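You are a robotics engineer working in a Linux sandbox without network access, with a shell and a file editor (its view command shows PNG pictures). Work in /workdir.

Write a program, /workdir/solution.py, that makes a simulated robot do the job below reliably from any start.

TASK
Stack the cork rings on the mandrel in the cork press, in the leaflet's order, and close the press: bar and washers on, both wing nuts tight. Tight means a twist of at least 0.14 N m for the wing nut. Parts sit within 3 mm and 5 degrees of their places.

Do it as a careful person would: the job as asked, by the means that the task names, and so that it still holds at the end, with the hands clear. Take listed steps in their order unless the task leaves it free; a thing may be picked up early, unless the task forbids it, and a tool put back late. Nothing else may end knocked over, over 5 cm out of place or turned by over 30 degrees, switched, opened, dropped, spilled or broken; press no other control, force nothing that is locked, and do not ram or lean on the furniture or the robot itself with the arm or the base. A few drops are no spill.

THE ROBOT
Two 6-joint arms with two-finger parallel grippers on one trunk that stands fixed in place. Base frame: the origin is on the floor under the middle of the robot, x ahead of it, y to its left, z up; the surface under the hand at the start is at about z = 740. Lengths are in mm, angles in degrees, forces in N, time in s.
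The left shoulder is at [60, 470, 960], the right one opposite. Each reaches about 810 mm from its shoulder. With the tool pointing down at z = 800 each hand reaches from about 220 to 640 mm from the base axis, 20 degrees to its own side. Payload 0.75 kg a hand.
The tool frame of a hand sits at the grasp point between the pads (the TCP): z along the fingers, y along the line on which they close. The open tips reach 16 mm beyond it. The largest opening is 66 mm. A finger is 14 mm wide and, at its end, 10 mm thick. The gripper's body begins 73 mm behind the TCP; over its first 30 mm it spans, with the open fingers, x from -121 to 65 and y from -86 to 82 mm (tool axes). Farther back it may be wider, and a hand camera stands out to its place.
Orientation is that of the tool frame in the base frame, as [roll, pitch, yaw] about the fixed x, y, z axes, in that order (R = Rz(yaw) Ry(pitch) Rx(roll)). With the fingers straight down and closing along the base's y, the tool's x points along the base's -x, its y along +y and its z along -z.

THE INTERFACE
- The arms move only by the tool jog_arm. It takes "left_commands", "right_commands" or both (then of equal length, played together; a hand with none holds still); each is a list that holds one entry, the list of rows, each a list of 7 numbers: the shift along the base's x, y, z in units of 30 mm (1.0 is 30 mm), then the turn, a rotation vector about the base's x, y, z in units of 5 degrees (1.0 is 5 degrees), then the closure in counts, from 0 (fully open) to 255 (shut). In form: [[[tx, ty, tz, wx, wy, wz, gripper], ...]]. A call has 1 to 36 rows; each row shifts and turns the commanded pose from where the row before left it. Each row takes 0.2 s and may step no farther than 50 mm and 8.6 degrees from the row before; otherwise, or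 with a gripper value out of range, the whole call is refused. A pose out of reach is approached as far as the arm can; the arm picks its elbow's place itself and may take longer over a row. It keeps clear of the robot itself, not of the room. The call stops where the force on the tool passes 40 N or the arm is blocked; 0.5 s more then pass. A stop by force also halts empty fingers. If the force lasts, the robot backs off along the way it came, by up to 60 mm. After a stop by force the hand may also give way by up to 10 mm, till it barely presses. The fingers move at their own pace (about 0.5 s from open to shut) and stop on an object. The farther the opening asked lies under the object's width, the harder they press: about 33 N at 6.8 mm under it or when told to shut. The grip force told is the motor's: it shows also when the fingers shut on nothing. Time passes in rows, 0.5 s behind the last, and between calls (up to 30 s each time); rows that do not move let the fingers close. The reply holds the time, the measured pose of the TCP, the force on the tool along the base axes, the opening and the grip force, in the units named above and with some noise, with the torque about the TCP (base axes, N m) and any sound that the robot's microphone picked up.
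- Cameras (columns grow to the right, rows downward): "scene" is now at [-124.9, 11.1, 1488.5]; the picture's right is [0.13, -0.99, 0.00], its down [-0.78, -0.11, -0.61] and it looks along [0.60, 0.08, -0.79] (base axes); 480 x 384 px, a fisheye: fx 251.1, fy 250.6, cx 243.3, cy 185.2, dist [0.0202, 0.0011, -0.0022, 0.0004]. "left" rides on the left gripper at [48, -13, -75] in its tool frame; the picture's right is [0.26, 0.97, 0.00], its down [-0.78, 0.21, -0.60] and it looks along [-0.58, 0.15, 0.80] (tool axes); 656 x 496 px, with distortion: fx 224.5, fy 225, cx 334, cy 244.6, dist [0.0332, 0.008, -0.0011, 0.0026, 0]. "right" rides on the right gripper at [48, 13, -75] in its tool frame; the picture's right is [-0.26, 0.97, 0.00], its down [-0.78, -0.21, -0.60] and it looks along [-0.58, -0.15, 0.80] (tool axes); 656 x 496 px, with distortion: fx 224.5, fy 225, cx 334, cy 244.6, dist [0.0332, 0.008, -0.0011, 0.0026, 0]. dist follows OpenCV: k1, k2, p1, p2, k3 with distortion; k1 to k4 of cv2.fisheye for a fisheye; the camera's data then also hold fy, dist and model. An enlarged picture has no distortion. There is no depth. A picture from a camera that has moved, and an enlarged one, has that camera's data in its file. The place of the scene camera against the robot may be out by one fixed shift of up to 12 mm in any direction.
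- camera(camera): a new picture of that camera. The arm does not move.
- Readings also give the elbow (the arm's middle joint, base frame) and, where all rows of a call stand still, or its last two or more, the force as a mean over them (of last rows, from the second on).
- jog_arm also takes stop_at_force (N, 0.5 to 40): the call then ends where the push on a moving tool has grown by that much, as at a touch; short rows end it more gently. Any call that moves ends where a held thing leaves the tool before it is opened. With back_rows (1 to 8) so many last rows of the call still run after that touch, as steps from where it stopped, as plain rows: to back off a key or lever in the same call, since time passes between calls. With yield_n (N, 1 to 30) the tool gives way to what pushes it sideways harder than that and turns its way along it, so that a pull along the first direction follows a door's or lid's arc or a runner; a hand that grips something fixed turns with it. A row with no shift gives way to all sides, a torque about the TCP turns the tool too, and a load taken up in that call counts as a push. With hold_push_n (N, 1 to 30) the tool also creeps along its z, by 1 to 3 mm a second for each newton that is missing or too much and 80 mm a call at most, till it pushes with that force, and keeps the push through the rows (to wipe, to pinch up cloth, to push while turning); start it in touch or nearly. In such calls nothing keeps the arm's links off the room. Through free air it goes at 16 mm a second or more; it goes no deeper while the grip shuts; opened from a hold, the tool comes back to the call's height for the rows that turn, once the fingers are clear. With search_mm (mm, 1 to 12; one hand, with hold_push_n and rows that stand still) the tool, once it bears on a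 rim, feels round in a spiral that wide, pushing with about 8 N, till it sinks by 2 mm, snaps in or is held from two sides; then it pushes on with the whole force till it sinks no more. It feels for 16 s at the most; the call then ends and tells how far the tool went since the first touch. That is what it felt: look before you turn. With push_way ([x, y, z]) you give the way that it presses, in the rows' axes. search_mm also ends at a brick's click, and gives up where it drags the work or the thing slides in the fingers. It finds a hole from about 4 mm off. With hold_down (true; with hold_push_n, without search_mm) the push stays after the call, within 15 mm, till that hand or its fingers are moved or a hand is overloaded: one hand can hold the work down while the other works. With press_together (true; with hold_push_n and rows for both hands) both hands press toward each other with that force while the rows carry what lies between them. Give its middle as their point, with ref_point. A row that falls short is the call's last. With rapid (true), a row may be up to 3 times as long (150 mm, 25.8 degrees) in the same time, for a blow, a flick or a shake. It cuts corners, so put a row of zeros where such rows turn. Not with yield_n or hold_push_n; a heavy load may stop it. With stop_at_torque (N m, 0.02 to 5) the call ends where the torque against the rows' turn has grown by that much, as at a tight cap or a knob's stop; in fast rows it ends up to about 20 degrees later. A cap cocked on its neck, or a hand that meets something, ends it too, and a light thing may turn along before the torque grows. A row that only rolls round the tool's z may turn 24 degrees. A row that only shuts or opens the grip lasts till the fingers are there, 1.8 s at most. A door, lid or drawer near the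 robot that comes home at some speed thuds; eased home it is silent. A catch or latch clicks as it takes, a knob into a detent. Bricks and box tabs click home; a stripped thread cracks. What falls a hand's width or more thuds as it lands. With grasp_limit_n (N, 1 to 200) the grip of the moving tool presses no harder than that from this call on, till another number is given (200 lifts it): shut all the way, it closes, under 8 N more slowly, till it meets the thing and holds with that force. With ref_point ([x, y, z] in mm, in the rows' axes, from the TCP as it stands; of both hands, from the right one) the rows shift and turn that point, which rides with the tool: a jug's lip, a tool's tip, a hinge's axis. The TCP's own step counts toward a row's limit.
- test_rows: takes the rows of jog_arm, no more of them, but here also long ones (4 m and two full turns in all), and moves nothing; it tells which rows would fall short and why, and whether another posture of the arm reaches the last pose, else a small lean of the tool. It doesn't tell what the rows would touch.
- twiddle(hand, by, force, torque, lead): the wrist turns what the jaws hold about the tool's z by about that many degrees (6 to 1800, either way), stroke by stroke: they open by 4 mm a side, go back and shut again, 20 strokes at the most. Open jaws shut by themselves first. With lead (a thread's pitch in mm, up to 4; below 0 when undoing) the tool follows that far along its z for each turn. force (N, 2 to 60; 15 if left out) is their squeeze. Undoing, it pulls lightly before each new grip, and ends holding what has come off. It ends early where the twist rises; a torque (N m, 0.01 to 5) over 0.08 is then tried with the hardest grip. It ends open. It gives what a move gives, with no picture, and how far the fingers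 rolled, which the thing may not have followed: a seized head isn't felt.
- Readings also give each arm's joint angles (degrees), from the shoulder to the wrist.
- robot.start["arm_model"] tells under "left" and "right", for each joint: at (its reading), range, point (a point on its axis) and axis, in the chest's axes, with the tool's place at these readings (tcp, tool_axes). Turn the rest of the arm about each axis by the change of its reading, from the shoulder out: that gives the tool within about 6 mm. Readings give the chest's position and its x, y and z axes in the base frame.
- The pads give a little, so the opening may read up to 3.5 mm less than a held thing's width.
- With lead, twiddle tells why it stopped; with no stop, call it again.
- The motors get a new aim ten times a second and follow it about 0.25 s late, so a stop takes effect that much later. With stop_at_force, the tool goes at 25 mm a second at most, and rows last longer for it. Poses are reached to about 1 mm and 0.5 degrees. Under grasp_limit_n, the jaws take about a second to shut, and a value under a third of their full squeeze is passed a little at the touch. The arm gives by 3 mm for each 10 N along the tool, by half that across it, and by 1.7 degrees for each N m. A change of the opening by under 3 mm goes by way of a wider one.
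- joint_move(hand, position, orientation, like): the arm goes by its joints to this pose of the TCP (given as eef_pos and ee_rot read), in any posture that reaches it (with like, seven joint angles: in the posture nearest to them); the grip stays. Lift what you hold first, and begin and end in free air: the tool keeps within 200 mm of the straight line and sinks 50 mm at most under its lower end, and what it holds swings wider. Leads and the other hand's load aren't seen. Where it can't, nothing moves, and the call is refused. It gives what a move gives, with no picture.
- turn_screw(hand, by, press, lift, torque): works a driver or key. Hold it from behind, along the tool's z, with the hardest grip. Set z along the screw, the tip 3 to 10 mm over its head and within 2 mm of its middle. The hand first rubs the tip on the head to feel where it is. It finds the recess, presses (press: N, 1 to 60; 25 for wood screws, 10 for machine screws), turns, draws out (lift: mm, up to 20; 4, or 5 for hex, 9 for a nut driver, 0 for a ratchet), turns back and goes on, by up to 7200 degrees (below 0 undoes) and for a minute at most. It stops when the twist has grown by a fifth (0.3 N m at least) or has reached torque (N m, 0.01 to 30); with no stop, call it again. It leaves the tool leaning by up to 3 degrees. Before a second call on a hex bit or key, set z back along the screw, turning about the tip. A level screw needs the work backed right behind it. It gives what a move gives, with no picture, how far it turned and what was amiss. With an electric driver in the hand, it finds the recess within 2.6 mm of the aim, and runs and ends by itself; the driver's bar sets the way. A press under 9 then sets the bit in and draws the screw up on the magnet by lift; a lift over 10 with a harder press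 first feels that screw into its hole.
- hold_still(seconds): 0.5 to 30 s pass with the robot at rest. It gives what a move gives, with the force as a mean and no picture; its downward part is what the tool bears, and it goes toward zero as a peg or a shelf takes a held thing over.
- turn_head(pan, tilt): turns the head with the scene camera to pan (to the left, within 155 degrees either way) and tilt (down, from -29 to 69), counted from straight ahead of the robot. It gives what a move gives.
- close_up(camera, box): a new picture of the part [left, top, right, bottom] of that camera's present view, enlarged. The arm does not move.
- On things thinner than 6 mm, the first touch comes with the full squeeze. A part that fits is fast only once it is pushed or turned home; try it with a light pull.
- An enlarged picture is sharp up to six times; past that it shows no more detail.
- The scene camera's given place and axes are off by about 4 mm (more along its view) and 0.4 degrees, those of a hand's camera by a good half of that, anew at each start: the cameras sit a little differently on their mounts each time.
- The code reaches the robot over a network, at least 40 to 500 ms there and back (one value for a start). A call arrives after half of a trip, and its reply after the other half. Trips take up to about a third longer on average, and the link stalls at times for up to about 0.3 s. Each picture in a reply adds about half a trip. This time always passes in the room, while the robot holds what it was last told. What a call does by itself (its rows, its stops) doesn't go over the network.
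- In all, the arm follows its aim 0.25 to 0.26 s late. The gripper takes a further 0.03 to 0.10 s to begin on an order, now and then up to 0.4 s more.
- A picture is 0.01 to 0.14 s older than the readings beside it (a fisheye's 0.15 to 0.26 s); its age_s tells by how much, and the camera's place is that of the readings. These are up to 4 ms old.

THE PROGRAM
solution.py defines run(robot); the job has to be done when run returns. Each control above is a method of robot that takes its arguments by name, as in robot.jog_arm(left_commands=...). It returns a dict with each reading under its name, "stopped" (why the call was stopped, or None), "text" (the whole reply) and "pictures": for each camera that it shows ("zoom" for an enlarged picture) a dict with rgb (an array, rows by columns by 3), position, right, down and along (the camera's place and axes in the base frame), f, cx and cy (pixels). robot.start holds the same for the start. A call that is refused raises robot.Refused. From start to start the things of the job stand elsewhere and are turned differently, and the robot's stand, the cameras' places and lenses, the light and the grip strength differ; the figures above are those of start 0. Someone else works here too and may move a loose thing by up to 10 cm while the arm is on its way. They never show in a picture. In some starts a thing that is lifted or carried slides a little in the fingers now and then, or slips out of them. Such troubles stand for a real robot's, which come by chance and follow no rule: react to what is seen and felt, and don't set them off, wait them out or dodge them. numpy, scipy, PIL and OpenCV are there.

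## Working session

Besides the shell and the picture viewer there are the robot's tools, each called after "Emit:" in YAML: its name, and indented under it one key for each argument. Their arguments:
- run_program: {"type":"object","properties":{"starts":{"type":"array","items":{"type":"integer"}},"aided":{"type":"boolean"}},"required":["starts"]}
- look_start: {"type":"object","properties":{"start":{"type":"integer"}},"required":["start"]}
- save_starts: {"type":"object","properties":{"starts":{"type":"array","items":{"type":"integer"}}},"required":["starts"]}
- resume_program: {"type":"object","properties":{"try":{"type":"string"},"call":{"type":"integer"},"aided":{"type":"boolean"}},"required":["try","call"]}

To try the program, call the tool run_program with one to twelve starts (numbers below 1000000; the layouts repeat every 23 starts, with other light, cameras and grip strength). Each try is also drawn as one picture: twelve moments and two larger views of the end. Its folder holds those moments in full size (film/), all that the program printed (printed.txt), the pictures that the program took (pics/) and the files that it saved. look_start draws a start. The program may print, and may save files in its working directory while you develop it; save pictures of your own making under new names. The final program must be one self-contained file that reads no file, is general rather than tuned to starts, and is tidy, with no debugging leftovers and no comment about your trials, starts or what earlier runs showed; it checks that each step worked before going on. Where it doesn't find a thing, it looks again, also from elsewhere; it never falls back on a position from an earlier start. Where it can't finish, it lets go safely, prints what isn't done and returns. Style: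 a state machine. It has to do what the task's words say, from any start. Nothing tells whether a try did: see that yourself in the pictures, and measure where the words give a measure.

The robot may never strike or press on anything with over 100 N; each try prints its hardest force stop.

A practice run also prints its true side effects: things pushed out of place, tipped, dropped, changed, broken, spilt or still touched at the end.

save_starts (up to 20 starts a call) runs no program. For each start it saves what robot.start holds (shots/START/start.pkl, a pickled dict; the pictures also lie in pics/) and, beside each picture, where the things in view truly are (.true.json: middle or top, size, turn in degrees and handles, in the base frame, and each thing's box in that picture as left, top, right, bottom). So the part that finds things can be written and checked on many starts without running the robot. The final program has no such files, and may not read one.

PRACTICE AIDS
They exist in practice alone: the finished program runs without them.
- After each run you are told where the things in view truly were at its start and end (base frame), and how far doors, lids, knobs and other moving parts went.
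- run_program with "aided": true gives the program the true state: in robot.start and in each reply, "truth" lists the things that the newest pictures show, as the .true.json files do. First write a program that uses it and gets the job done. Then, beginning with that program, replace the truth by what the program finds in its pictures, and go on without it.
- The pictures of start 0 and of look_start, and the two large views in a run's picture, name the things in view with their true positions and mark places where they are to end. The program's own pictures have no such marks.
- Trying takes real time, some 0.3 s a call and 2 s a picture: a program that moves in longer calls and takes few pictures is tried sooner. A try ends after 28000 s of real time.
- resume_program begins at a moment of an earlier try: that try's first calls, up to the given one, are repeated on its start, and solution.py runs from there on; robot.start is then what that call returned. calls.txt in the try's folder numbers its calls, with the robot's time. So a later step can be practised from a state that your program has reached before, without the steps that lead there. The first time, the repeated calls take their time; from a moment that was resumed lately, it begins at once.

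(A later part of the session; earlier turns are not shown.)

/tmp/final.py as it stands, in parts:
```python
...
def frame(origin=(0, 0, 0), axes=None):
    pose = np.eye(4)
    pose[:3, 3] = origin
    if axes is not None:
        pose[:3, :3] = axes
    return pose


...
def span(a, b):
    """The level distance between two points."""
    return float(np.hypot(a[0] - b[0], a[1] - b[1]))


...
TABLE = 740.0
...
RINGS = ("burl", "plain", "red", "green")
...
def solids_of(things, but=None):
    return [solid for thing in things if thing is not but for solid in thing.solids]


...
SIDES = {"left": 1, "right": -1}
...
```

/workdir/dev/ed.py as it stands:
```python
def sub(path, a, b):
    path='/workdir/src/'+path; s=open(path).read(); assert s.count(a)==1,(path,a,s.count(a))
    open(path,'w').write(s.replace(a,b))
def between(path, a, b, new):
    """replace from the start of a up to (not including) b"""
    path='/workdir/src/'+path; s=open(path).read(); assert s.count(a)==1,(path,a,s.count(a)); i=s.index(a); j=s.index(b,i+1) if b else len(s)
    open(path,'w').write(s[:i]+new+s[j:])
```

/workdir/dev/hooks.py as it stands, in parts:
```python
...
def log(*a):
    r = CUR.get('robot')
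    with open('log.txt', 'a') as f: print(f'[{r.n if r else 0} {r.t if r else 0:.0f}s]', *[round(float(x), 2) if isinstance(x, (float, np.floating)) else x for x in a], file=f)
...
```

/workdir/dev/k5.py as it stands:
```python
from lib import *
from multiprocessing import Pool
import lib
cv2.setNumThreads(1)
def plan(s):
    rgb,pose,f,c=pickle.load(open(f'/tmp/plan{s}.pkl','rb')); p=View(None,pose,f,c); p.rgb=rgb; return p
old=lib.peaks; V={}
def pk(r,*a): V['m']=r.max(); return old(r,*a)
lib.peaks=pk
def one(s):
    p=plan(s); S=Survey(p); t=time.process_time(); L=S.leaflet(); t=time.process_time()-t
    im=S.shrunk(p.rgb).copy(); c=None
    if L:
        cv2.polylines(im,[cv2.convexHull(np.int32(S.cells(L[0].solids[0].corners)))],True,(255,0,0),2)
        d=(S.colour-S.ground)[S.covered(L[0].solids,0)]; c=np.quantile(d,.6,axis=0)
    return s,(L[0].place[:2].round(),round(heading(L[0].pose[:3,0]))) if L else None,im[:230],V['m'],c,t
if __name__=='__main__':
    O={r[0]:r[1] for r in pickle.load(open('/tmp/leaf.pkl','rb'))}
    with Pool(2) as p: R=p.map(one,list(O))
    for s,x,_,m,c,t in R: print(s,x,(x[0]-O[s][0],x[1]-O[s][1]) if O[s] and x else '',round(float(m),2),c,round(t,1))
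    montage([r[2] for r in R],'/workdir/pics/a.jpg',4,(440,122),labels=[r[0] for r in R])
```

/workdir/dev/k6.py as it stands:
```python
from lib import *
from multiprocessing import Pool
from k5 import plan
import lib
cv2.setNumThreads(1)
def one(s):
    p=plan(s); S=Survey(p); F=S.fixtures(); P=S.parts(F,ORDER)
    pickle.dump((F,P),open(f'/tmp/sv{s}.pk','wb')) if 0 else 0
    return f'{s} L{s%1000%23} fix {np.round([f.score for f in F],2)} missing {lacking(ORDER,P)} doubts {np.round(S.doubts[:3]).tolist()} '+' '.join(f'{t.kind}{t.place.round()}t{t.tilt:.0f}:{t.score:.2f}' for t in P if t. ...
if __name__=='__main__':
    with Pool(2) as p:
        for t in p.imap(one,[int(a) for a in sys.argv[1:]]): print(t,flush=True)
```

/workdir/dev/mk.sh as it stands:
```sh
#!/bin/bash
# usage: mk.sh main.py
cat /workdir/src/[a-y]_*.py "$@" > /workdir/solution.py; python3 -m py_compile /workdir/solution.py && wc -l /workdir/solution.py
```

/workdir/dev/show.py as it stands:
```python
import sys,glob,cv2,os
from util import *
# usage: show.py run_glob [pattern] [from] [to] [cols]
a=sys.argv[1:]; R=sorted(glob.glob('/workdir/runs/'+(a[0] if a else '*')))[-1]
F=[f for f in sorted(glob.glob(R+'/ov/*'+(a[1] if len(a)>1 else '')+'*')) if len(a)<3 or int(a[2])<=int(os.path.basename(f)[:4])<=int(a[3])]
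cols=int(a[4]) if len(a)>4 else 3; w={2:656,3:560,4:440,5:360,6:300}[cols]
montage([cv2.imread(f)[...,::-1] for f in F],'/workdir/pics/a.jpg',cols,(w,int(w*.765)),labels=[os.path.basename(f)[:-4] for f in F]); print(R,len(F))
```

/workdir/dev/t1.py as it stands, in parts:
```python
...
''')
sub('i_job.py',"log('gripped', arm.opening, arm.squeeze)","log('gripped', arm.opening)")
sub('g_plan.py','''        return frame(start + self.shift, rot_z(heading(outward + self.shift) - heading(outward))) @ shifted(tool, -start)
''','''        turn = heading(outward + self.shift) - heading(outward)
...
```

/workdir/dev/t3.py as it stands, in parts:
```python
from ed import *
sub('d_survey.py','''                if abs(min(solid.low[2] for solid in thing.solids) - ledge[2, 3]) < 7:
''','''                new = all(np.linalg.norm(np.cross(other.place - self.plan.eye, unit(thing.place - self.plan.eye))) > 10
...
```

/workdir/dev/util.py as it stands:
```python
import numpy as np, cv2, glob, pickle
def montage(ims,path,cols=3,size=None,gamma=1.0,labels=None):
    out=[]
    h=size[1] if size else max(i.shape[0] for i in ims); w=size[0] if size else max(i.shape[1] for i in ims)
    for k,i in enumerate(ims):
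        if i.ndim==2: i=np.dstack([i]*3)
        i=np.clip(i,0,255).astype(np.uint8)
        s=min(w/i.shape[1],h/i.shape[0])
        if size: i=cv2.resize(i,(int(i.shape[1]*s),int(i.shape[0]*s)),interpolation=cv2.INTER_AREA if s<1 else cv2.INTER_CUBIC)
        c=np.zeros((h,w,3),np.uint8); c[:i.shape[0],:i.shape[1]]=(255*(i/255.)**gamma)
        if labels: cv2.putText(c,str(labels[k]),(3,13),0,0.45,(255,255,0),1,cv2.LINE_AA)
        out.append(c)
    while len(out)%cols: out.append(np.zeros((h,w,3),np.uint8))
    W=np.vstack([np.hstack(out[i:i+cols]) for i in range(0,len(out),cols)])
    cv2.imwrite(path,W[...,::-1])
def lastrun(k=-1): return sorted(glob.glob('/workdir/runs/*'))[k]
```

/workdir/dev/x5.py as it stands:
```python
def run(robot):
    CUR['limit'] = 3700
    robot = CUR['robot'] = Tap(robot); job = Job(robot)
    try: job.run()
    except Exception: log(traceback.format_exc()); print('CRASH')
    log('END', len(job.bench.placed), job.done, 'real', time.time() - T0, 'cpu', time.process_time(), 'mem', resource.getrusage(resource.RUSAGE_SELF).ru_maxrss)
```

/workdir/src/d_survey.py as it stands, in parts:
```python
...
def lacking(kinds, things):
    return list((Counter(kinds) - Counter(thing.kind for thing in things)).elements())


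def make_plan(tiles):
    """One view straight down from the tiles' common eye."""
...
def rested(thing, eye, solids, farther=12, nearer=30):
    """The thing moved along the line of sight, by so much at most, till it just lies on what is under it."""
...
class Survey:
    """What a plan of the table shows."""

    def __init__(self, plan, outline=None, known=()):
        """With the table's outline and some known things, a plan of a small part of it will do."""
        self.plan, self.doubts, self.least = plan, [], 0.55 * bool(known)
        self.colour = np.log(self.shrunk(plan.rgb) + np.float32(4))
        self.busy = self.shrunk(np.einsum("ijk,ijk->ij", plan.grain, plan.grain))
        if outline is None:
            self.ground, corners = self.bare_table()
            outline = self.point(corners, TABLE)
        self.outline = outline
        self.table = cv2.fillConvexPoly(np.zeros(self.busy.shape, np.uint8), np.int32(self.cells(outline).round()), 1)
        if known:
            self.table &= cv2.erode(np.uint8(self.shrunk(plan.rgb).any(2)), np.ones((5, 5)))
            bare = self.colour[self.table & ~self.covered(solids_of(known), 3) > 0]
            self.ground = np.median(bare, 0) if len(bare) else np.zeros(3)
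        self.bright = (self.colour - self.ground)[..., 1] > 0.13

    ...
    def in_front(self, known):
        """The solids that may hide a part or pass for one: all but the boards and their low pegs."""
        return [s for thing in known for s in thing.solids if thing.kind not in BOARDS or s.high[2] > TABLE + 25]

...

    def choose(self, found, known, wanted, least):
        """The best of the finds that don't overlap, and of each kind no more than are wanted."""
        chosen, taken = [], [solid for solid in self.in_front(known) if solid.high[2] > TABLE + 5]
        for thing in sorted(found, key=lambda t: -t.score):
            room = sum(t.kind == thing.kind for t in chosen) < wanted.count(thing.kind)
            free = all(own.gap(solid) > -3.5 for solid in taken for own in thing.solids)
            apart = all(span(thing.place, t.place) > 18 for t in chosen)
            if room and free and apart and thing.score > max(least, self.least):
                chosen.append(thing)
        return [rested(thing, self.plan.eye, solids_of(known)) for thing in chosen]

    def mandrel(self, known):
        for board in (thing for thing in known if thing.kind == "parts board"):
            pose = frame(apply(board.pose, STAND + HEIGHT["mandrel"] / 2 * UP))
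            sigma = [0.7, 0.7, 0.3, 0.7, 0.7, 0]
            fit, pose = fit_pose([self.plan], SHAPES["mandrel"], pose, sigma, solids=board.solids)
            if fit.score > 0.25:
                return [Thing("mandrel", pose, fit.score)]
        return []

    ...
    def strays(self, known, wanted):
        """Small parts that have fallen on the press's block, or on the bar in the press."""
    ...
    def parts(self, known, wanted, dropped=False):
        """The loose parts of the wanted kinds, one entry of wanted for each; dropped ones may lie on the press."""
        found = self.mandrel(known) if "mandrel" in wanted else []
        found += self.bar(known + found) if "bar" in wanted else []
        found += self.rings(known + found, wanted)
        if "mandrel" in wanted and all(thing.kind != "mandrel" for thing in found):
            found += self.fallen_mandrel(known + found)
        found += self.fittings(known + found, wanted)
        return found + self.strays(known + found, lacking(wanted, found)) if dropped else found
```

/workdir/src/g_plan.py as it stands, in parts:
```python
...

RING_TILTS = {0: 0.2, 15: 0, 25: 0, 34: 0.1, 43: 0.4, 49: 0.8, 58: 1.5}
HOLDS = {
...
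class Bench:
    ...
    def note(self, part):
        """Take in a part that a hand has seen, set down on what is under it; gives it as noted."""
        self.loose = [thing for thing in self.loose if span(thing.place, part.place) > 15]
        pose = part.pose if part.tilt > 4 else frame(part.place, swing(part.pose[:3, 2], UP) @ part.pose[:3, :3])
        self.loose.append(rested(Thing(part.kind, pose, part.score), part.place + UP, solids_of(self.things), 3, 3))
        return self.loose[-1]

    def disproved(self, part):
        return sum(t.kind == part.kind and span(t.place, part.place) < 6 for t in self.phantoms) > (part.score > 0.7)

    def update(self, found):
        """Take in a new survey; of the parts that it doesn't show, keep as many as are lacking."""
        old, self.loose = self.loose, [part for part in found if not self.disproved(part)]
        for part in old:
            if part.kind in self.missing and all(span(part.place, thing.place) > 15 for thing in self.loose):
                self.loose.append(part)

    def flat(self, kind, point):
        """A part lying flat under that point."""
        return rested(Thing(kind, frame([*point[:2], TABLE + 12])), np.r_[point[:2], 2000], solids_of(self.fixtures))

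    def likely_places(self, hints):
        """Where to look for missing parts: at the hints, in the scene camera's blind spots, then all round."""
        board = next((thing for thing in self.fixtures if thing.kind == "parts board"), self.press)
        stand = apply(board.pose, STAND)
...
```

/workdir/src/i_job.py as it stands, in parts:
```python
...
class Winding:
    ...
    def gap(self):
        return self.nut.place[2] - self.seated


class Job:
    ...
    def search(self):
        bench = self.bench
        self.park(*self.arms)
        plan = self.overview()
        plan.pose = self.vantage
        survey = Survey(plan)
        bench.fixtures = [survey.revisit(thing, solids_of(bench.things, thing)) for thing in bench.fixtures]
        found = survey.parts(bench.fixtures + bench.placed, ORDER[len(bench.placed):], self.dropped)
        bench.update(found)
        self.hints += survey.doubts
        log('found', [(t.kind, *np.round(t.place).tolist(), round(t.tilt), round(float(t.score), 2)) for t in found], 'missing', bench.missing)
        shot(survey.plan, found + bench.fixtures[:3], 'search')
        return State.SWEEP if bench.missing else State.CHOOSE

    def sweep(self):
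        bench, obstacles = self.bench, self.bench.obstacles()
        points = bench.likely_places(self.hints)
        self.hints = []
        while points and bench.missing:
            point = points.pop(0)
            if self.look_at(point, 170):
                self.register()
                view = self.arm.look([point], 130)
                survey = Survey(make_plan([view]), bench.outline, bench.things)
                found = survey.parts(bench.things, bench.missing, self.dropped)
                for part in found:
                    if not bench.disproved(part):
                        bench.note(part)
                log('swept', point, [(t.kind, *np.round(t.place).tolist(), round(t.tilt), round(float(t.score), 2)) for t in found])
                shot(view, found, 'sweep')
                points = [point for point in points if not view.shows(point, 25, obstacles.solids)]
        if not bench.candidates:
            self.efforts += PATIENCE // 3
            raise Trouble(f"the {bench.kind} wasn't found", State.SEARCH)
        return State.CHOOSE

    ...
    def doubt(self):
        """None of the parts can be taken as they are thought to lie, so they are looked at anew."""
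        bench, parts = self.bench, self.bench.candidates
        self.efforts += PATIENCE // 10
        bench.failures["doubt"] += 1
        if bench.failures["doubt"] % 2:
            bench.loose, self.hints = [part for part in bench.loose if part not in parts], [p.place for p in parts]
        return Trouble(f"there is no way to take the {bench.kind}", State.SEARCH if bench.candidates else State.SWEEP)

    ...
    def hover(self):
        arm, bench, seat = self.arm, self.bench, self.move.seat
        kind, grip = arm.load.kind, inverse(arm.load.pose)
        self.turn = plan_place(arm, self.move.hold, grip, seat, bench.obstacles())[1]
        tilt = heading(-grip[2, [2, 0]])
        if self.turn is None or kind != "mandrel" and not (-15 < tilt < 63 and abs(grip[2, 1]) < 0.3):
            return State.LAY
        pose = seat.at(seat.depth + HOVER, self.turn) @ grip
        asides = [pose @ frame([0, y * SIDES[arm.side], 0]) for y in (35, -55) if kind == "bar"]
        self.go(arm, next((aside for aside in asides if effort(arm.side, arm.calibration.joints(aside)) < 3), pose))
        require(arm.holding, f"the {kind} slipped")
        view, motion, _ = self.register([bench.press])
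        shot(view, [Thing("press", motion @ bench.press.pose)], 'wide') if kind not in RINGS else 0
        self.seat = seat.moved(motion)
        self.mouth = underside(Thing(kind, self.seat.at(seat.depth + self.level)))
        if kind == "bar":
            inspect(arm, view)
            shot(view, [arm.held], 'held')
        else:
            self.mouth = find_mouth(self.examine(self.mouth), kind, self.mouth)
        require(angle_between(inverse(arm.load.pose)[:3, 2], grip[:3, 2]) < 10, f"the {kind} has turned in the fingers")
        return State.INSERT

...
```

```bash
cd /workdir/dev; cat > e1.py <<'E'
from ed import *
sub('d_survey.py','''    def __init__(self, plan, outline=None, known=()):
        """With the table's outline and some known things, a plan of a small part of it will do."""
        self.plan, self.doubts, self.least = plan, [], 0.55 * bool(known)
''','''    def __init__(self, plan, phantoms=(), outline=None, known=()):
        """With the table's outline and some known things, a plan of a small part of it will do."""
        self.plan, self.phantoms, self.doubts, self.least = plan, phantoms, [], 0.55 * bool(known)
''')
between('d_survey.py','    def choose(self, found','    def mandrel(self','''    def disproved(self, part):
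        """Whether a find repeats one that turned out false; a clear one gets a second chance."""
        return sum(t.kind == part.kind and span(t.place, part.place) < 6 for t in self.phantoms) > (part.score > 0.7)

    def choose(self, found, known, wanted, least):
        """The best of the finds that don't overlap, and of each kind no more than are wanted."""
        chosen, taken = [], [solid for solid in self.in_front(known) if solid.high[2] > TABLE + 5]
        for thing in sorted(found, key=lambda t: -t.score):
            room = sum(t.kind == thing.kind for t in chosen) < wanted.count(thing.kind)
            free = all(own.gap(solid) > -3.5 for solid in taken for own in thing.solids)
            if room and free and thing.score > max(least, self.least):
                part = rested(thing, self.plan.eye, solids_of(known))
                if not self.disproved(part) and all(span(part.place, other.place) > 18 for other in chosen):
                    chosen.append(part)
        return chosen

''')
sub('d_survey.py','''        return found + self.strays(known + found, lacking(wanted, found)) if dropped else found
''','''        found += self.strays(known + found, lacking(wanted, found)) if dropped else []
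        return [part for part in found if not self.disproved(part)]
''')
between('g_plan.py','    def disproved(self, part):','    def update(','')
sub('g_plan.py','old, self.loose = self.loose, [part for part in found if not self.disproved(part)]','old, self.loose = self.loose, found')
sub('i_job.py','        survey = Survey(plan)\n','        survey = Survey(plan, bench.phantoms)\n')
sub('i_job.py','Survey(make_plan([view]), bench.outline, bench.things)','Survey(make_plan([view]), bench.phantoms, bench.outline, bench.things)')
sub('i_job.py','''                    if not bench.disproved(part):
                        bench.note(part)
''','''                    bench.note(part)
''')
sub('i_job.py','''        bench.failures["doubt"] += 1
''','''        bench.failures["doubt"] += 1
        if bench.failures["doubt"] > 2:
            bench.phantoms += parts
''')
E
python3 e1.py; cd ..; for s in 93 98 100 104 99; do grep -E "TROUBLE" -B9 runs/038_start$s/log.txt | grep -v STATE | grep -A0 -B8 "mandrel didn't" | cut -c1-170 | head -22; echo; done
```

```text
[70 163s]   sink 3.0 -> [0.93 1.65 0.78] miss [0.84 1.44] -0.07 0
[71 164s]   sink -4.0 -> [ 1.28  1.27 -0.88] miss [1.39 1.52] 2.54 1.45
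[72 166s]   sink -4.88 -> [ 1.01  1.27 -0.84] miss [1.12 1.5 ] 3.08 5.54
[73 168s]   sink -4.84 -> [ 1.62  1.27 -0.12] miss [1.64 1.3 ] 4.98 10.97
[74 169s]   sink -4.12 -> [ 1.74  1.63 -0.39] miss [1.78 1.74] 6.54 14.44
[75 171s]   sink -4.39 -> [ 1.38  1.45 -0.99] miss [1.5  1.72] 9.86 17.25
[76 171s] inspect 0.87 [ 0.08  0.06  0.1   0.01  0.02 -0.  ] 5.3
[76 171s] touch [-1.19  0.22  1.11] [0.16 1.71 0.  ]
[76 171s] TROUBLE the mandrel didn't go on
--
[85 184s]   sink 3.0 -> [0.41 3.01 2.33] miss [0.12 2.37] 0.34 0
[86 185s]   sink -4.0 -> [ 0.36  1.62 -0.55] miss [0.42 1.78] 2.87 0.58
[87 187s]   sink -4.55 -> [-0.15  1.35 -0.29] miss [-0.11  1.43] 2.63 5.09
[88 189s]   sink -4.29 -> [-0.05  1.52 -0.75] miss [0.04 1.73] 5.48 8.16
[89 190s]   sink -4.75 -> [ 0.44  1.82 -0.33] miss [0.48 1.92] 7.66 13.01
[90 192s]   sink -4.33 -> [ 0.87  1.61 -0.56] miss [0.93 1.77] 9.01 16.56
[91 192s] inspect 0.86 [ 0.22  0.12  0.1   0.14 -0.16 -0.  ] 5.3
[91 192s] touch [-0.88  0.15  0.78] [0.15 1.71 0.  ]
[91 192s] TROUBLE the mandrel didn't go on

[68 151s]   sink 3.0 -> [0.35 3.16 4.06] miss [-0.46  1.91] -0.06 0
[69 152s]   sink 3.0 -> [1.31 2.74 4.62] miss [0.39 1.32] 0.9 0
[70 154s]   sink 3.0 -> [-0.34  3.1   4.01] miss [-1.14  1.87] 0.88 0
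[71 155s]   sink 3.0 -> [1.15 1.82 3.47] miss [0.46 0.75] 2.4 0
[72 157s]   sink -4.0 -> [ 0.82 -1.07 -1.87] miss [ 1.2 -0.5] 2.49 0
[73 159s]   sink -7.87 -> [ 3.94  0.6  -2.37] miss [4.42 1.33] 8.05 5.0
[74 159s] inspect 0.82 [ 0.51  0.3   0.86  0.87  0.38 -0.  ] 4.8
[74 159s] touch [-3.4   0.62  3.33] [0.15 0.53 0.  ]
[74 159s] TROUBLE the mandrel didn't go on

[82 182s]   sink 3.0 -> [2.19 1.64 2.49] miss [1.92 1.  ] 1.25 0
[83 184s]   sink -4.0 -> [ 1.76  1.34 -0.26] miss [1.78 1.41] 2.41 0.98
[84 186s]   sink -4.26 -> [ 1.47  1.25 -0.46] miss [1.53 1.37] 2.86 4.59
[85 187s]   sink -4.46 -> [ 1.6   0.87 -0.99] miss [1.7  1.13] 4.36 7.53
[86 189s]   sink -4.99 -> [ 0.94  1.22 -0.83] miss [1.03 1.44] 6.76 11.84
[87 190s]   sink -4.83 -> [ 1.69  0.97 -1.35] miss [1.84 1.32] 8.53 14.81
[88 190s] inspect 0.79 [ 0.19  0.09  0.24  0.48  0.04 -0.  ] 4.9
[88 190s] touch [-1.86 -0.04  1.65] [-0.14  0.48  0.  ]
[88 190s] TROUBLE the mandrel didn't go on


[81 225s] mouth 0.25 48 [ 0.13 -0.32  0.02]
[82 227s]   near [ 0.68  2.71 10.04] -0.41
[83 229s]   sink 3.0 -> [1.81 4.45 7.65] miss [0.86 2.06] 3.01 0
[84 231s]   sink 3.0 -> [1.69 3.27 7.57] miss [0.75 0.9 ] 5.82 0
[85 233s]   sink 3.0 -> [2.1  3.47 8.25] miss [1.08 0.89] 7.5 0
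[86 234s]   sink 3.0 -> [1.71 3.87 7.17] miss [0.82 1.62] 12.06 0
[87 234s] inspect 0.8 [ 3.31 -0.09  3.59 -0.15  0.03  0.  ] 4.7
[87 234s] touch [ 2.31 -0.33 -2.29] [4.03 3.59 0.  ]
[87 234s] TROUBLE the mandrel didn't go on
```

```bash
cd /workdir; awk -F'[][ ]' '$2>=195 && $2<=275' runs/038_start98/log.txt | grep -v "STATE\|register\|   ->" | sed -E 's/ +/ /g; s/\[ /[/g' | cut -c1-130; cd dev; python3 show.py 038_start98 held 205 270 4
```

```text
[195 350s] fitted red 0.9 [-0.15 0.31 -1.04] 797.65 0.3 -19.99
[195 350s] PLACED red 4 0.9 [-0.15 0.31 -1.04 -0.17 -0.37 0. ]
[195 350s] move plain 1.24 [1.24] 0.92
[195 350s] MOVE right plain [282.68 -207. 746.19] 0.94 0 0 31.7 45.7 0 to [427.54 -131.75 808.1 ]
[200 359s] sight plain 0.91 [0.3 0.23 0.4 0.9 0.34 0. ] [282.98 -206.77 746.6 ] 0.22
[202 362s] sight plain 0.85 [-0.22 0.24 0.36 -0.02 0.09 0. ] [282.77 -206.53 746.96] 0.14
[205 366s] at part [1.19 -0.06 -0.41 0.17 -0.06 -0.09] 0.36
[206 367s] gripped 29.6
[212 377s] inspect 0.83 [-0.39 -0.14 -0.53 0.09 -0.26 0. ] 29.6
[212 377s] mouth 0.0 0 [0. 0. 0.]
[213 378s] near [-0.13 0.43 7.02] 3.21
[214 380s] sink 3.0 -> [-0.51 0.26 1.81] miss [-0.59 0.19] -0.02 0
[215 382s] sink -4.0 -> [-0.25 0.35 -0.65] miss [-0.22 0.37] 2.81 0.88
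[216 384s] sink -4.65 -> [0.64 1.19 -0.89] miss [0.68 1.23] 10.72 4.41
[217 384s] inspect 0.83 [0.01 0. -0. -0.02 0.01 0. ] 29.6
[217 384s] TROUBLE the plain didn't go on
[221 387s] inspect 0.82 [-0. -0.01 -0.02 0.03 -0.02 0. ] 29.6
[221 387s] mouth 0.0 0 [0. -0. 0.]
[222 390s] near [1.54 -0.68 11.15] 2.1
[223 392s] sink 3.0 -> [-1.59 2.26 2.44] miss [-1.7 2.16] 0.16 0
[224 393s] sink 3.0 -> [-1.16 1.13 1.94] miss [-1.25 1.05] 1.0 0
[225 395s] sink -4.0 -> [-1.11 1.51 1.05] miss [-1.15 1.47] 6.24 4.17
[226 396s] sink -4.0 -> [-0.25 1.28 1.56] miss [-0.32 1.22] 10.93 10.24
[227 396s] inspect 0.83 [-0. 0.02 -0.01 -0.07 -0.01 0. ] 29.6
[227 396s] TROUBLE the plain didn't go on
[231 400s] inspect 0.82 [-0. -0.01 0.02 0.02 -0.01 0. ] 29.6
[231 400s] mouth 0.0 0 [0. 0. 0.]
[232 402s] near [-0.19 -0.6 2.71] 1.21
[233 404s] sink -4.0 -> [0.25 -0.21 1.66] miss [0.18 -0.28] 0.02 4.61
[234 406s] sink -4.0 -> [0.7 0.22 -0.45] miss [0.72 0.24] 4.1 6.06
[235 408s] sink -4.45 -> [-0.07 0.52 -0.8 ] miss [-0.04 0.55] 5.06 9.36
[236 409s] sink -4.8 -> [0.25 1. -0.12] miss [0.26 1.01] 9.68 14.71
[237 409s] inspect 0.83 [0. 0. -0. 0.01 0.05 0. ] 29.6
[237 409s] TROUBLE the plain didn't go on
[241 414s] inspect 0.83 [0.01 0.01 -0.04 -0.02 -0. 0. ] 29.6
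[241 414s] mouth 0.0 0 [0. 0. 0.]
[242 416s] near [-0.94 1. 9.94] 2.44
[243 418s] sink 3.0 -> [0.32 -0.19 1.22] miss [0.27 -0.23] -0.01 0
[244 419s] sink -4.0 -> [0.48 -0.04 -0.18] miss [0.49 -0.03] 6.04 2.42
[245 421s] sink -4.18 -> [-0.04 0.67 -0.02] miss [-0.04 0.67] 7.58 6.75
[246 422s] sink -4.02 -> [1.05 0.5 -0.26] miss [1.06 0.51] 11.01 10.27
[247 422s] inspect 0.84 [-0.01 0. 0.01 -0.05 -0. 0. ] 29.6
[247 422s] TROUBLE the plain didn't go on
[251 427s] inspect 0.82 [-0. -0.01 -0. 0.05 0.01 0. ] 29.6
[251 427s] mouth 0.0 0 [0. 0. 0.]
[252 428s] near [-0.46 -1.02 6.66] 2.47
[253 430s] sink 3.0 -> [0.13 1.3 4.72] miss [-0.08 1.11] 2.84 0
[254 431s] sink 3.0 -> [0.6 0.72 3.85] miss [0.42 0.56] 2.29 0
[255 433s] sink -4.0 -> [0.04 0.2 0.21] miss [0.03 0.19] 6.77 0.57
[256 435s] sink -4.0 -> [0.51 0.95 0.35] miss [0.49 0.94] 6.81 5.06
[257 437s] sink -4.0 -> [-0.16 1.69 0. ] miss [-0.16 1.69] 11.61 8.72
[258 437s] inspect 0.83 [0. 0.01 0. -0.04 0. 0. ] 29.6
[258 437s] TROUBLE the plain didn't go on
[260 439s] inspect 0.83 [0.01 -0.01 -0.02 -0.02 0. 0. ] 29.6
[265 449s] laid [1.85 2.47 1.1 0.25 -0.01 -0.03] 4.7
[269 454s] sight plain 0.87 [1.66 2.32 0.09 0.27 -0.08 -0. ] [291.66 -27.68 746.44] 0.29
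[269 454s] move plain 1.22 [1.22] 0.92
[269 454s] MOVE right plain [291.66 -27.68 745.94] 0.0 15 0 31.7 45.7 0 to [427.54 -131.75 808.1 ]
[274 461s] sight plain 0.85 [-0.06 0.21 0.4 0.1 -0.18 -0. ] [291.6 -27.47 746.35] 0.21
/workdir/runs/038_start98 11
```

View /workdir/pics/a.jpg

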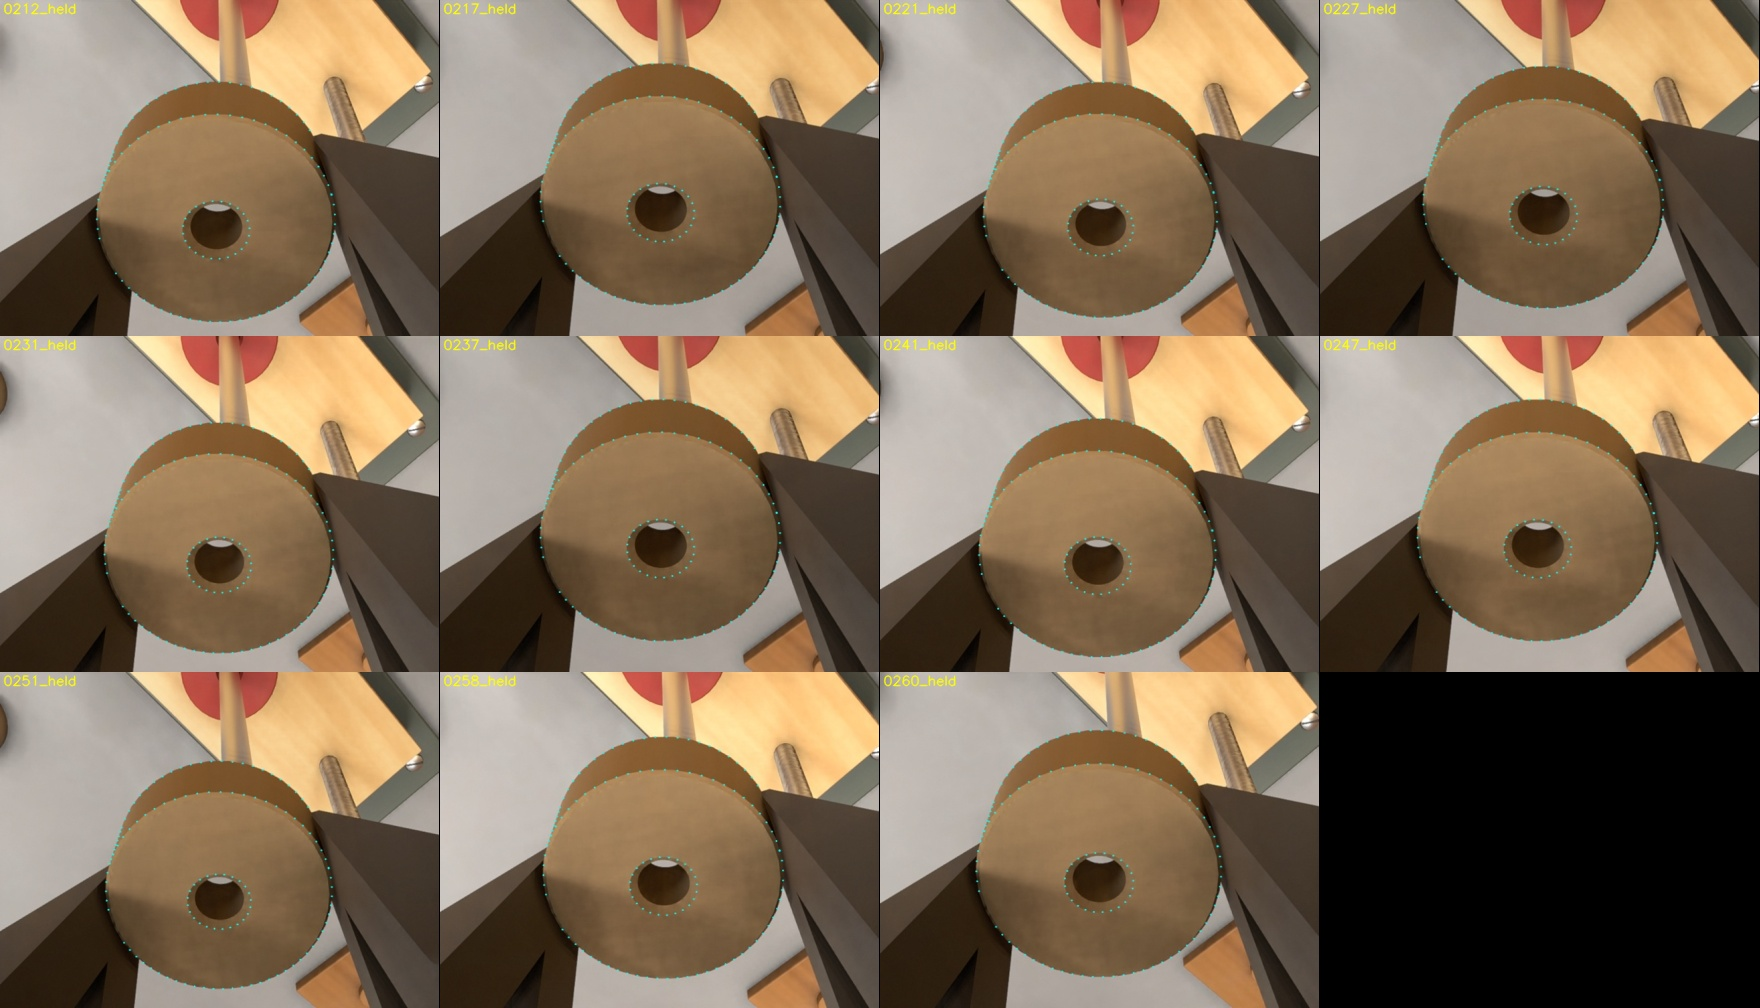

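```bash
cd /workdir; python3 - <<'E'
import re,glob,collections
S=collections.defaultdict(lambda:[0,0,0])
for f in glob.glob('runs/03[358]_*/log.txt'):
    tilt=None
    for l in open(f):
        if 'MOVE' in l:
            w=l.split(); kind=w[4]; m=re.search(r'\] (\S+) (\S+) (\S+) (\S+) ',l.split('MOVE')[1]); tilt=(kind if kind in('mandrel','bar','washer','nut') else 'ring',m[2])
        if 'mouth' in l:
            sc=float(l.split('mouth')[1].split()[0]); S[tilt][0]+=1; S[tilt][1]+=sc<0.3
        if "didn't go on" in l and 'TROUBLE' in l: S[tilt][2]+=1
for k in sorted(S): print(k,S[k])
E
```

```text
Traceback (most recent call last):
  File "<stdin>", line 7, in <module>
TypeError: 'NoneType' object is not subscriptable
```

```bash
cd /workdir; python3 - <<'E'
import re,glob,collections
S=collections.defaultdict(lambda:[0,0,0,0])
for f in glob.glob('runs/03[358]_*/log.txt'):
    tilt=None
    for l in open(f):
        if 'MOVE' in l and 'DRAG' not in l:
            w=l.split('MOVE')[1].split(); kind=w[1]; m=l.split('MOVE')[1].split(']')[1].split(); tilt=(kind if kind in('mandrel','bar','washer','nut') else 'thin' if kind in('red','green') else 'ring',int(m[1]))
        if '] mouth' in l:
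            sc=float(l.split('mouth')[1].split()[0]); S[tilt][0]+=1; S[tilt][1]+=sc<0.3
        if "didn't go on" in l and 'TROUBLE' in l: S[tilt][2]+=1; S[tilt][3]+=sc<.3
for k in sorted(S): print(k,S[k])
E
grep -h "] mouth" runs/038_*/log.txt | awk '$5>20' | sed -E 's/\[ +/[/g' | awk '{print $4,$5,$6,$7}' | tr -d '[' | awk '{d=sqrt($3*$3+$4*$4); printf "%.1f ", d}'
```

```text
('mandrel', 43) [19, 16, 5, 5]
('mandrel', 55) [1, 1, 0, 0]
('mandrel', 62) [1, 0, 0, 0]
('mandrel', 70) [1, 0, 0, 0]
('nut', 0) [8, 0, 0, 0]
('nut', 10) [3, 0, 0, 0]
('nut', 20) [6, 0, 0, 0]
('nut', 30) [2, 0, 0, 0]
('nut', 40) [3, 0, 0, 0]
('ring', 0) [12, 12, 5, 5]
('ring', 15) [42, 0, 3, 0]
('ring', 25) [25, 0, 1, 0]
('ring', 34) [23, 0, 0, 0]
('ring', 43) [46, 0, 3, 0]
('ring', 49) [9, 0, 1, 0]
('thin', 0) [1, 1, 0, 0]
('thin', 15) [15, 0, 0, 0]
('thin', 25) [12, 0, 0, 0]
('thin', 34) [8, 0, 0, 0]
('thin', 43) [13, 0, 1, 0]
('washer', 0) [5, 4, 0, 0]
('washer', 10) [10, 0, 0, 0]
('washer', 20) [8, 0, 0, 0]
('washer', 30) [6, 0, 2, 0]
('washer', 40) [1, 0, 0, 0]
0.3 0.3 0.6 1.2 0.9 1.0 2.8 0.8 0.8 3.6 1.6 1.2 1.8 0.4 0.1 1.3 0.3 2.6 0.9 1.3 2.2 1.6 3.2 3.7 0.9 0.9 1.2 0.6 0.8 1.4 0.5 0.1 0.8 0.2 0.3 0.5 1.1 1.2 5.3 5.4 4.5 0.7 0.6 0.4 1.2 0.5 1.8 0.8 0.6 0.7 1.4 0.6 0.2 0.4 0.2 1.5 0.3 1.9 1.7 3.3 3.3 4.2 3.5 0.3 1.3 0.5 1.9 0.7 1.5 1.6 0.6 0.5 0.1 0.5 0.5 2.0 0.6 4.4 6.3 5.1 0.7 1.8 4.2 3.0 0.8 1.1 1.5 0.3 1.6 2.3 0.3 0.5 6.6 6.7 1.8 1.9 1.5 1.1 1.5 0.4 3.0 0.2 1.0 0.7 0.5 2.2 3.0 
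```

```bash
cd /workdir/dev; cat > e1.py <<'E'
from ed import *
sub('i_job.py','''        asides = [pose @ frame([0, y * SIDES[arm.side], 0]) for y in (35, -55) if kind == "bar"]
''','''        asides = [pose @ frame([0, y * SIDES[arm.side], 0]) for y in (35, -55) if kind == "bar"]
        asides += [pose @ frame([-14, 0, 0])] * (kind in RINGS and tilt < 9)   # lest the part hide what it is to meet
''')
sub('g_plan.py','RING_TILTS = {0: 0.2,','RING_TILTS = {0: 0.4,')
E
python3 e1.py; cd ..; f(){ awk -F'[][ ]' -v a=$2 -v b=$3 '$2>=a && $2<=b' runs/$1/log.txt | grep -v "STATE\|register\|   ->" | sed -E 's/ +/ /g; s/\[ /[/g' | cut -c1-150; echo; }; f 038_start100 532 585; f 038_start93 478 512; f 038_start98 615 650
```

```text
[533 970s] dragged [40.74 43.59 -2.34] 4.0
[536 974s] sight washer 0.73 [-2.14 0.95 0.04 -0.48 0.35 0. ] [521.49 167.18 741.04] 0.59
[536 974s] move washer 0.9 [0.9] 0.25
[536 974s] MOVE left washer [521.49 167.18 741.04] 0.0 0 1 23.8 37.8 0 to [428.3 126.99 918.35]
[541 985s] sight washer 0.79 [-0.15 0.95 0.54 -0.21 -0.43 -0. ] [521.34 168.13 741.57] 0.47
[543 988s] sight washer 0.8 [-0.02 -0.54 0.23 -0.24 0.22 -0. ] [521.32 167.59 741.81] 0.49
[545 992s] down [0.62 -0.75 -0.79] 11.97
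[545 992s] at part [0.62 -0.75 -0.79 0.02 -0.48 -0.32] 11.97
[547 996s] gripped 23.3
[553 1008s] inspect 0.79 [-3.02 0.15 1.03 0.02 -0.61 0. ] 22.8
[553 1008s] mouth 0.83 29 [-0.79 0.98 -0. ]
[554 1011s] ! jog_arm {'stopped': 'stopped in row 5 (left hand): the held thing left the tool; the commanded pose is now the measured one', 'stopped i
[554 1011s] near [-0.62 -1.42 5.23] 3.04
[554 1011s] TROUBLE the washer slipped
[557 1016s] anchored True [-0.19 -0.87 -1.2 -0.06 0.41 -0.03]
[562 1021s] fitted washer 0.26 [0.55 1.93 5.48] 924.81 3.05 39.84
[566 1025s] fitted washer 0.28 [-0.7 -2.28 7.14] 925.72 4.45 39.62
[566 1025s] TROUBLE the washer isn't in its place
[578 1030s] found [('nut', 324.0, -116.0, 751.0, 1, 0.78), ('nut', 406.0, -289.0, 751.0, 0, 0.66), ('washer', 427.0, 123.0, 925.0, 36, 0.66)] missing 
[578 1030s] move washer 1.2 [1.2] 0.46
[578 1030s] MOVE left washer [427.27 122.6 924.87] 36.06 20 1 23.8 37.8 0 to [428.3 126.99 918.35]
[583 1070s] sight washer 0.81 [1.03 1.18 -0.08 0.68 -0.02 0.03] [428.3 123.78 924.79] 36.74
[585 1072s] sight washer 0.81 [-0.02 0.03 -0.24 0.07 0.14 0.11] [428.28 123.81 924.55] 36.8

[480 851s] fitted burl 0.92 [0.02 -0.06 -0.17] 896.79 0.05 -9.89
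[480 851s] PLACED burl 13 0.92 [0.02 -0.06 -0.17 0.11 0.07 -0. ]
[480 851s] move bar 1.4 [1.4] 0.46
[480 851s] MOVE right bar [505.97 -142.41 751.89] 3.54 24 0 30 44 0 to [426.07 22.9 910.35]
[487 867s] sight bar 0.89 [-0.39 -0.41 0.85 -0.2 0.69 -0.64] [505.58 -142.82 752.75] 4.25
[489 869s] sight bar 0.78 [0.02 -0.04 -0.45 -0.27 -0.16 0.03] [505.6 -142.86 752.3 ] 4.15
[490 871s] at part [0.28 -0.36 -0.35 0.07 0.25 -0.17] -0.43
[491 873s] gripped 29.6
[493 878s] ! jog_arm {'stopped': 'stopped in row 9 (right hand): the held thing left the tool; the commanded pose is now the measured one', 'stopped i
[493 878s] TROUBLE the hand couldn't get there
[496 882s] anchored True [0.07 -1.57 -0.48 -0.13 0.23 0.28]
[508 888s] found [('bar', 505.0, -141.0, 752.0, 4, 0.84), ('nut', 307.0, -56.0, 745.0, 6, 0.76), ('washer', 335.0, -93.0, 741.0, 1, 0.72), ('nut', 516
[508 888s] move bar 1.73 [1.73] 0.68
[508 888s] MOVE right bar [505.02 -141.38 751.83] 3.82 24 25 30 44 0 to [426.07 22.9 910.35]

[616 1086s] sight washer 0.74 [-0.47 -0.6 -0.26 -0.11 -1.59 0.05] [516.53 -536.67 741.2 ] 1.9
[618 1088s] sight washer 0.66 [-0.27 0.78 -0.17 0.43 -0.36 0.01] [516.25 -535.89 741.03] 1.53
[627 1100s] down [1.65 -0.37 0.46] 4.3
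[628 1102s] down [1.62 -0.64 0.46] 10.64
[628 1102s] at part [1.62 -0.64 0.46 -0.43 -0.91 0.42] 10.64
[630 1107s] gripped 23.1
[632 1111s] ! jog_arm {'stopped': 'stopped in row 6 (right hand): the held thing left the tool; the commanded pose is now the measured one', 'stopped 
[632 1111s] TROUBLE the hand couldn't get there
[635 1116s] anchored True [0.22 -1.98 0.5 -0.08 -0.69 0.11]
[647 1121s] found [('nut', 348.0, -192.0, 744.0, 0, 0.72), ('nut', 277.0, -409.0, 745.0, 2, 0.68), ('washer', 530.0, -518.0, 741.0, 1, 0.53), ('washer
[647 1121s] move washer 0.53 [0.53] 0.24
[647 1121s] MOVE right washer [529.59 -517.65 741.16] 1.41 10 1 23.8 37.8 0 to [427.43 -189.75 918.35]
```

```bash
cd /workdir; dev/mk.sh dev/hooks.py dev/x5.py; python3 dev/fin.py; cd dev; export OMP_NUM_THREADS=1 OPENBLAS_NUM_THREADS=1; python3 k6.py 96 99
```

```text
2883 /workdir/solution.py
unused var higher in grip
unused var part in levels
2785 lines
96 L4 fix [0.72 0.68 0.76 1.  ] missing [] doubts [[520.0, 336.0, 751.0], [677.0, 148.0, 749.0], [681.0, 169.0, 751.0]] nut[ 372. -229.  745.]t2:0.81 washer[ 545. -150.  741.]t1:0.74 washer[428.  15. 741.]t0:0.71 nut[ 657. -276.  745.]t4:0.64
99 L7 fix [0.82 0.73 0.83 1.  ] missing [] doubts [[288.0, 153.0, 759.0], [614.0, 132.0, 752.0], [272.0, 232.0, 756.0]] washer[280.  83. 741.]t1:0.83 washer[ 327. -150.  741.]t1:0.75 nut[288. -63. 745.]t11:0.72 nut[ 522. -429.  745.]t2:0.70
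```

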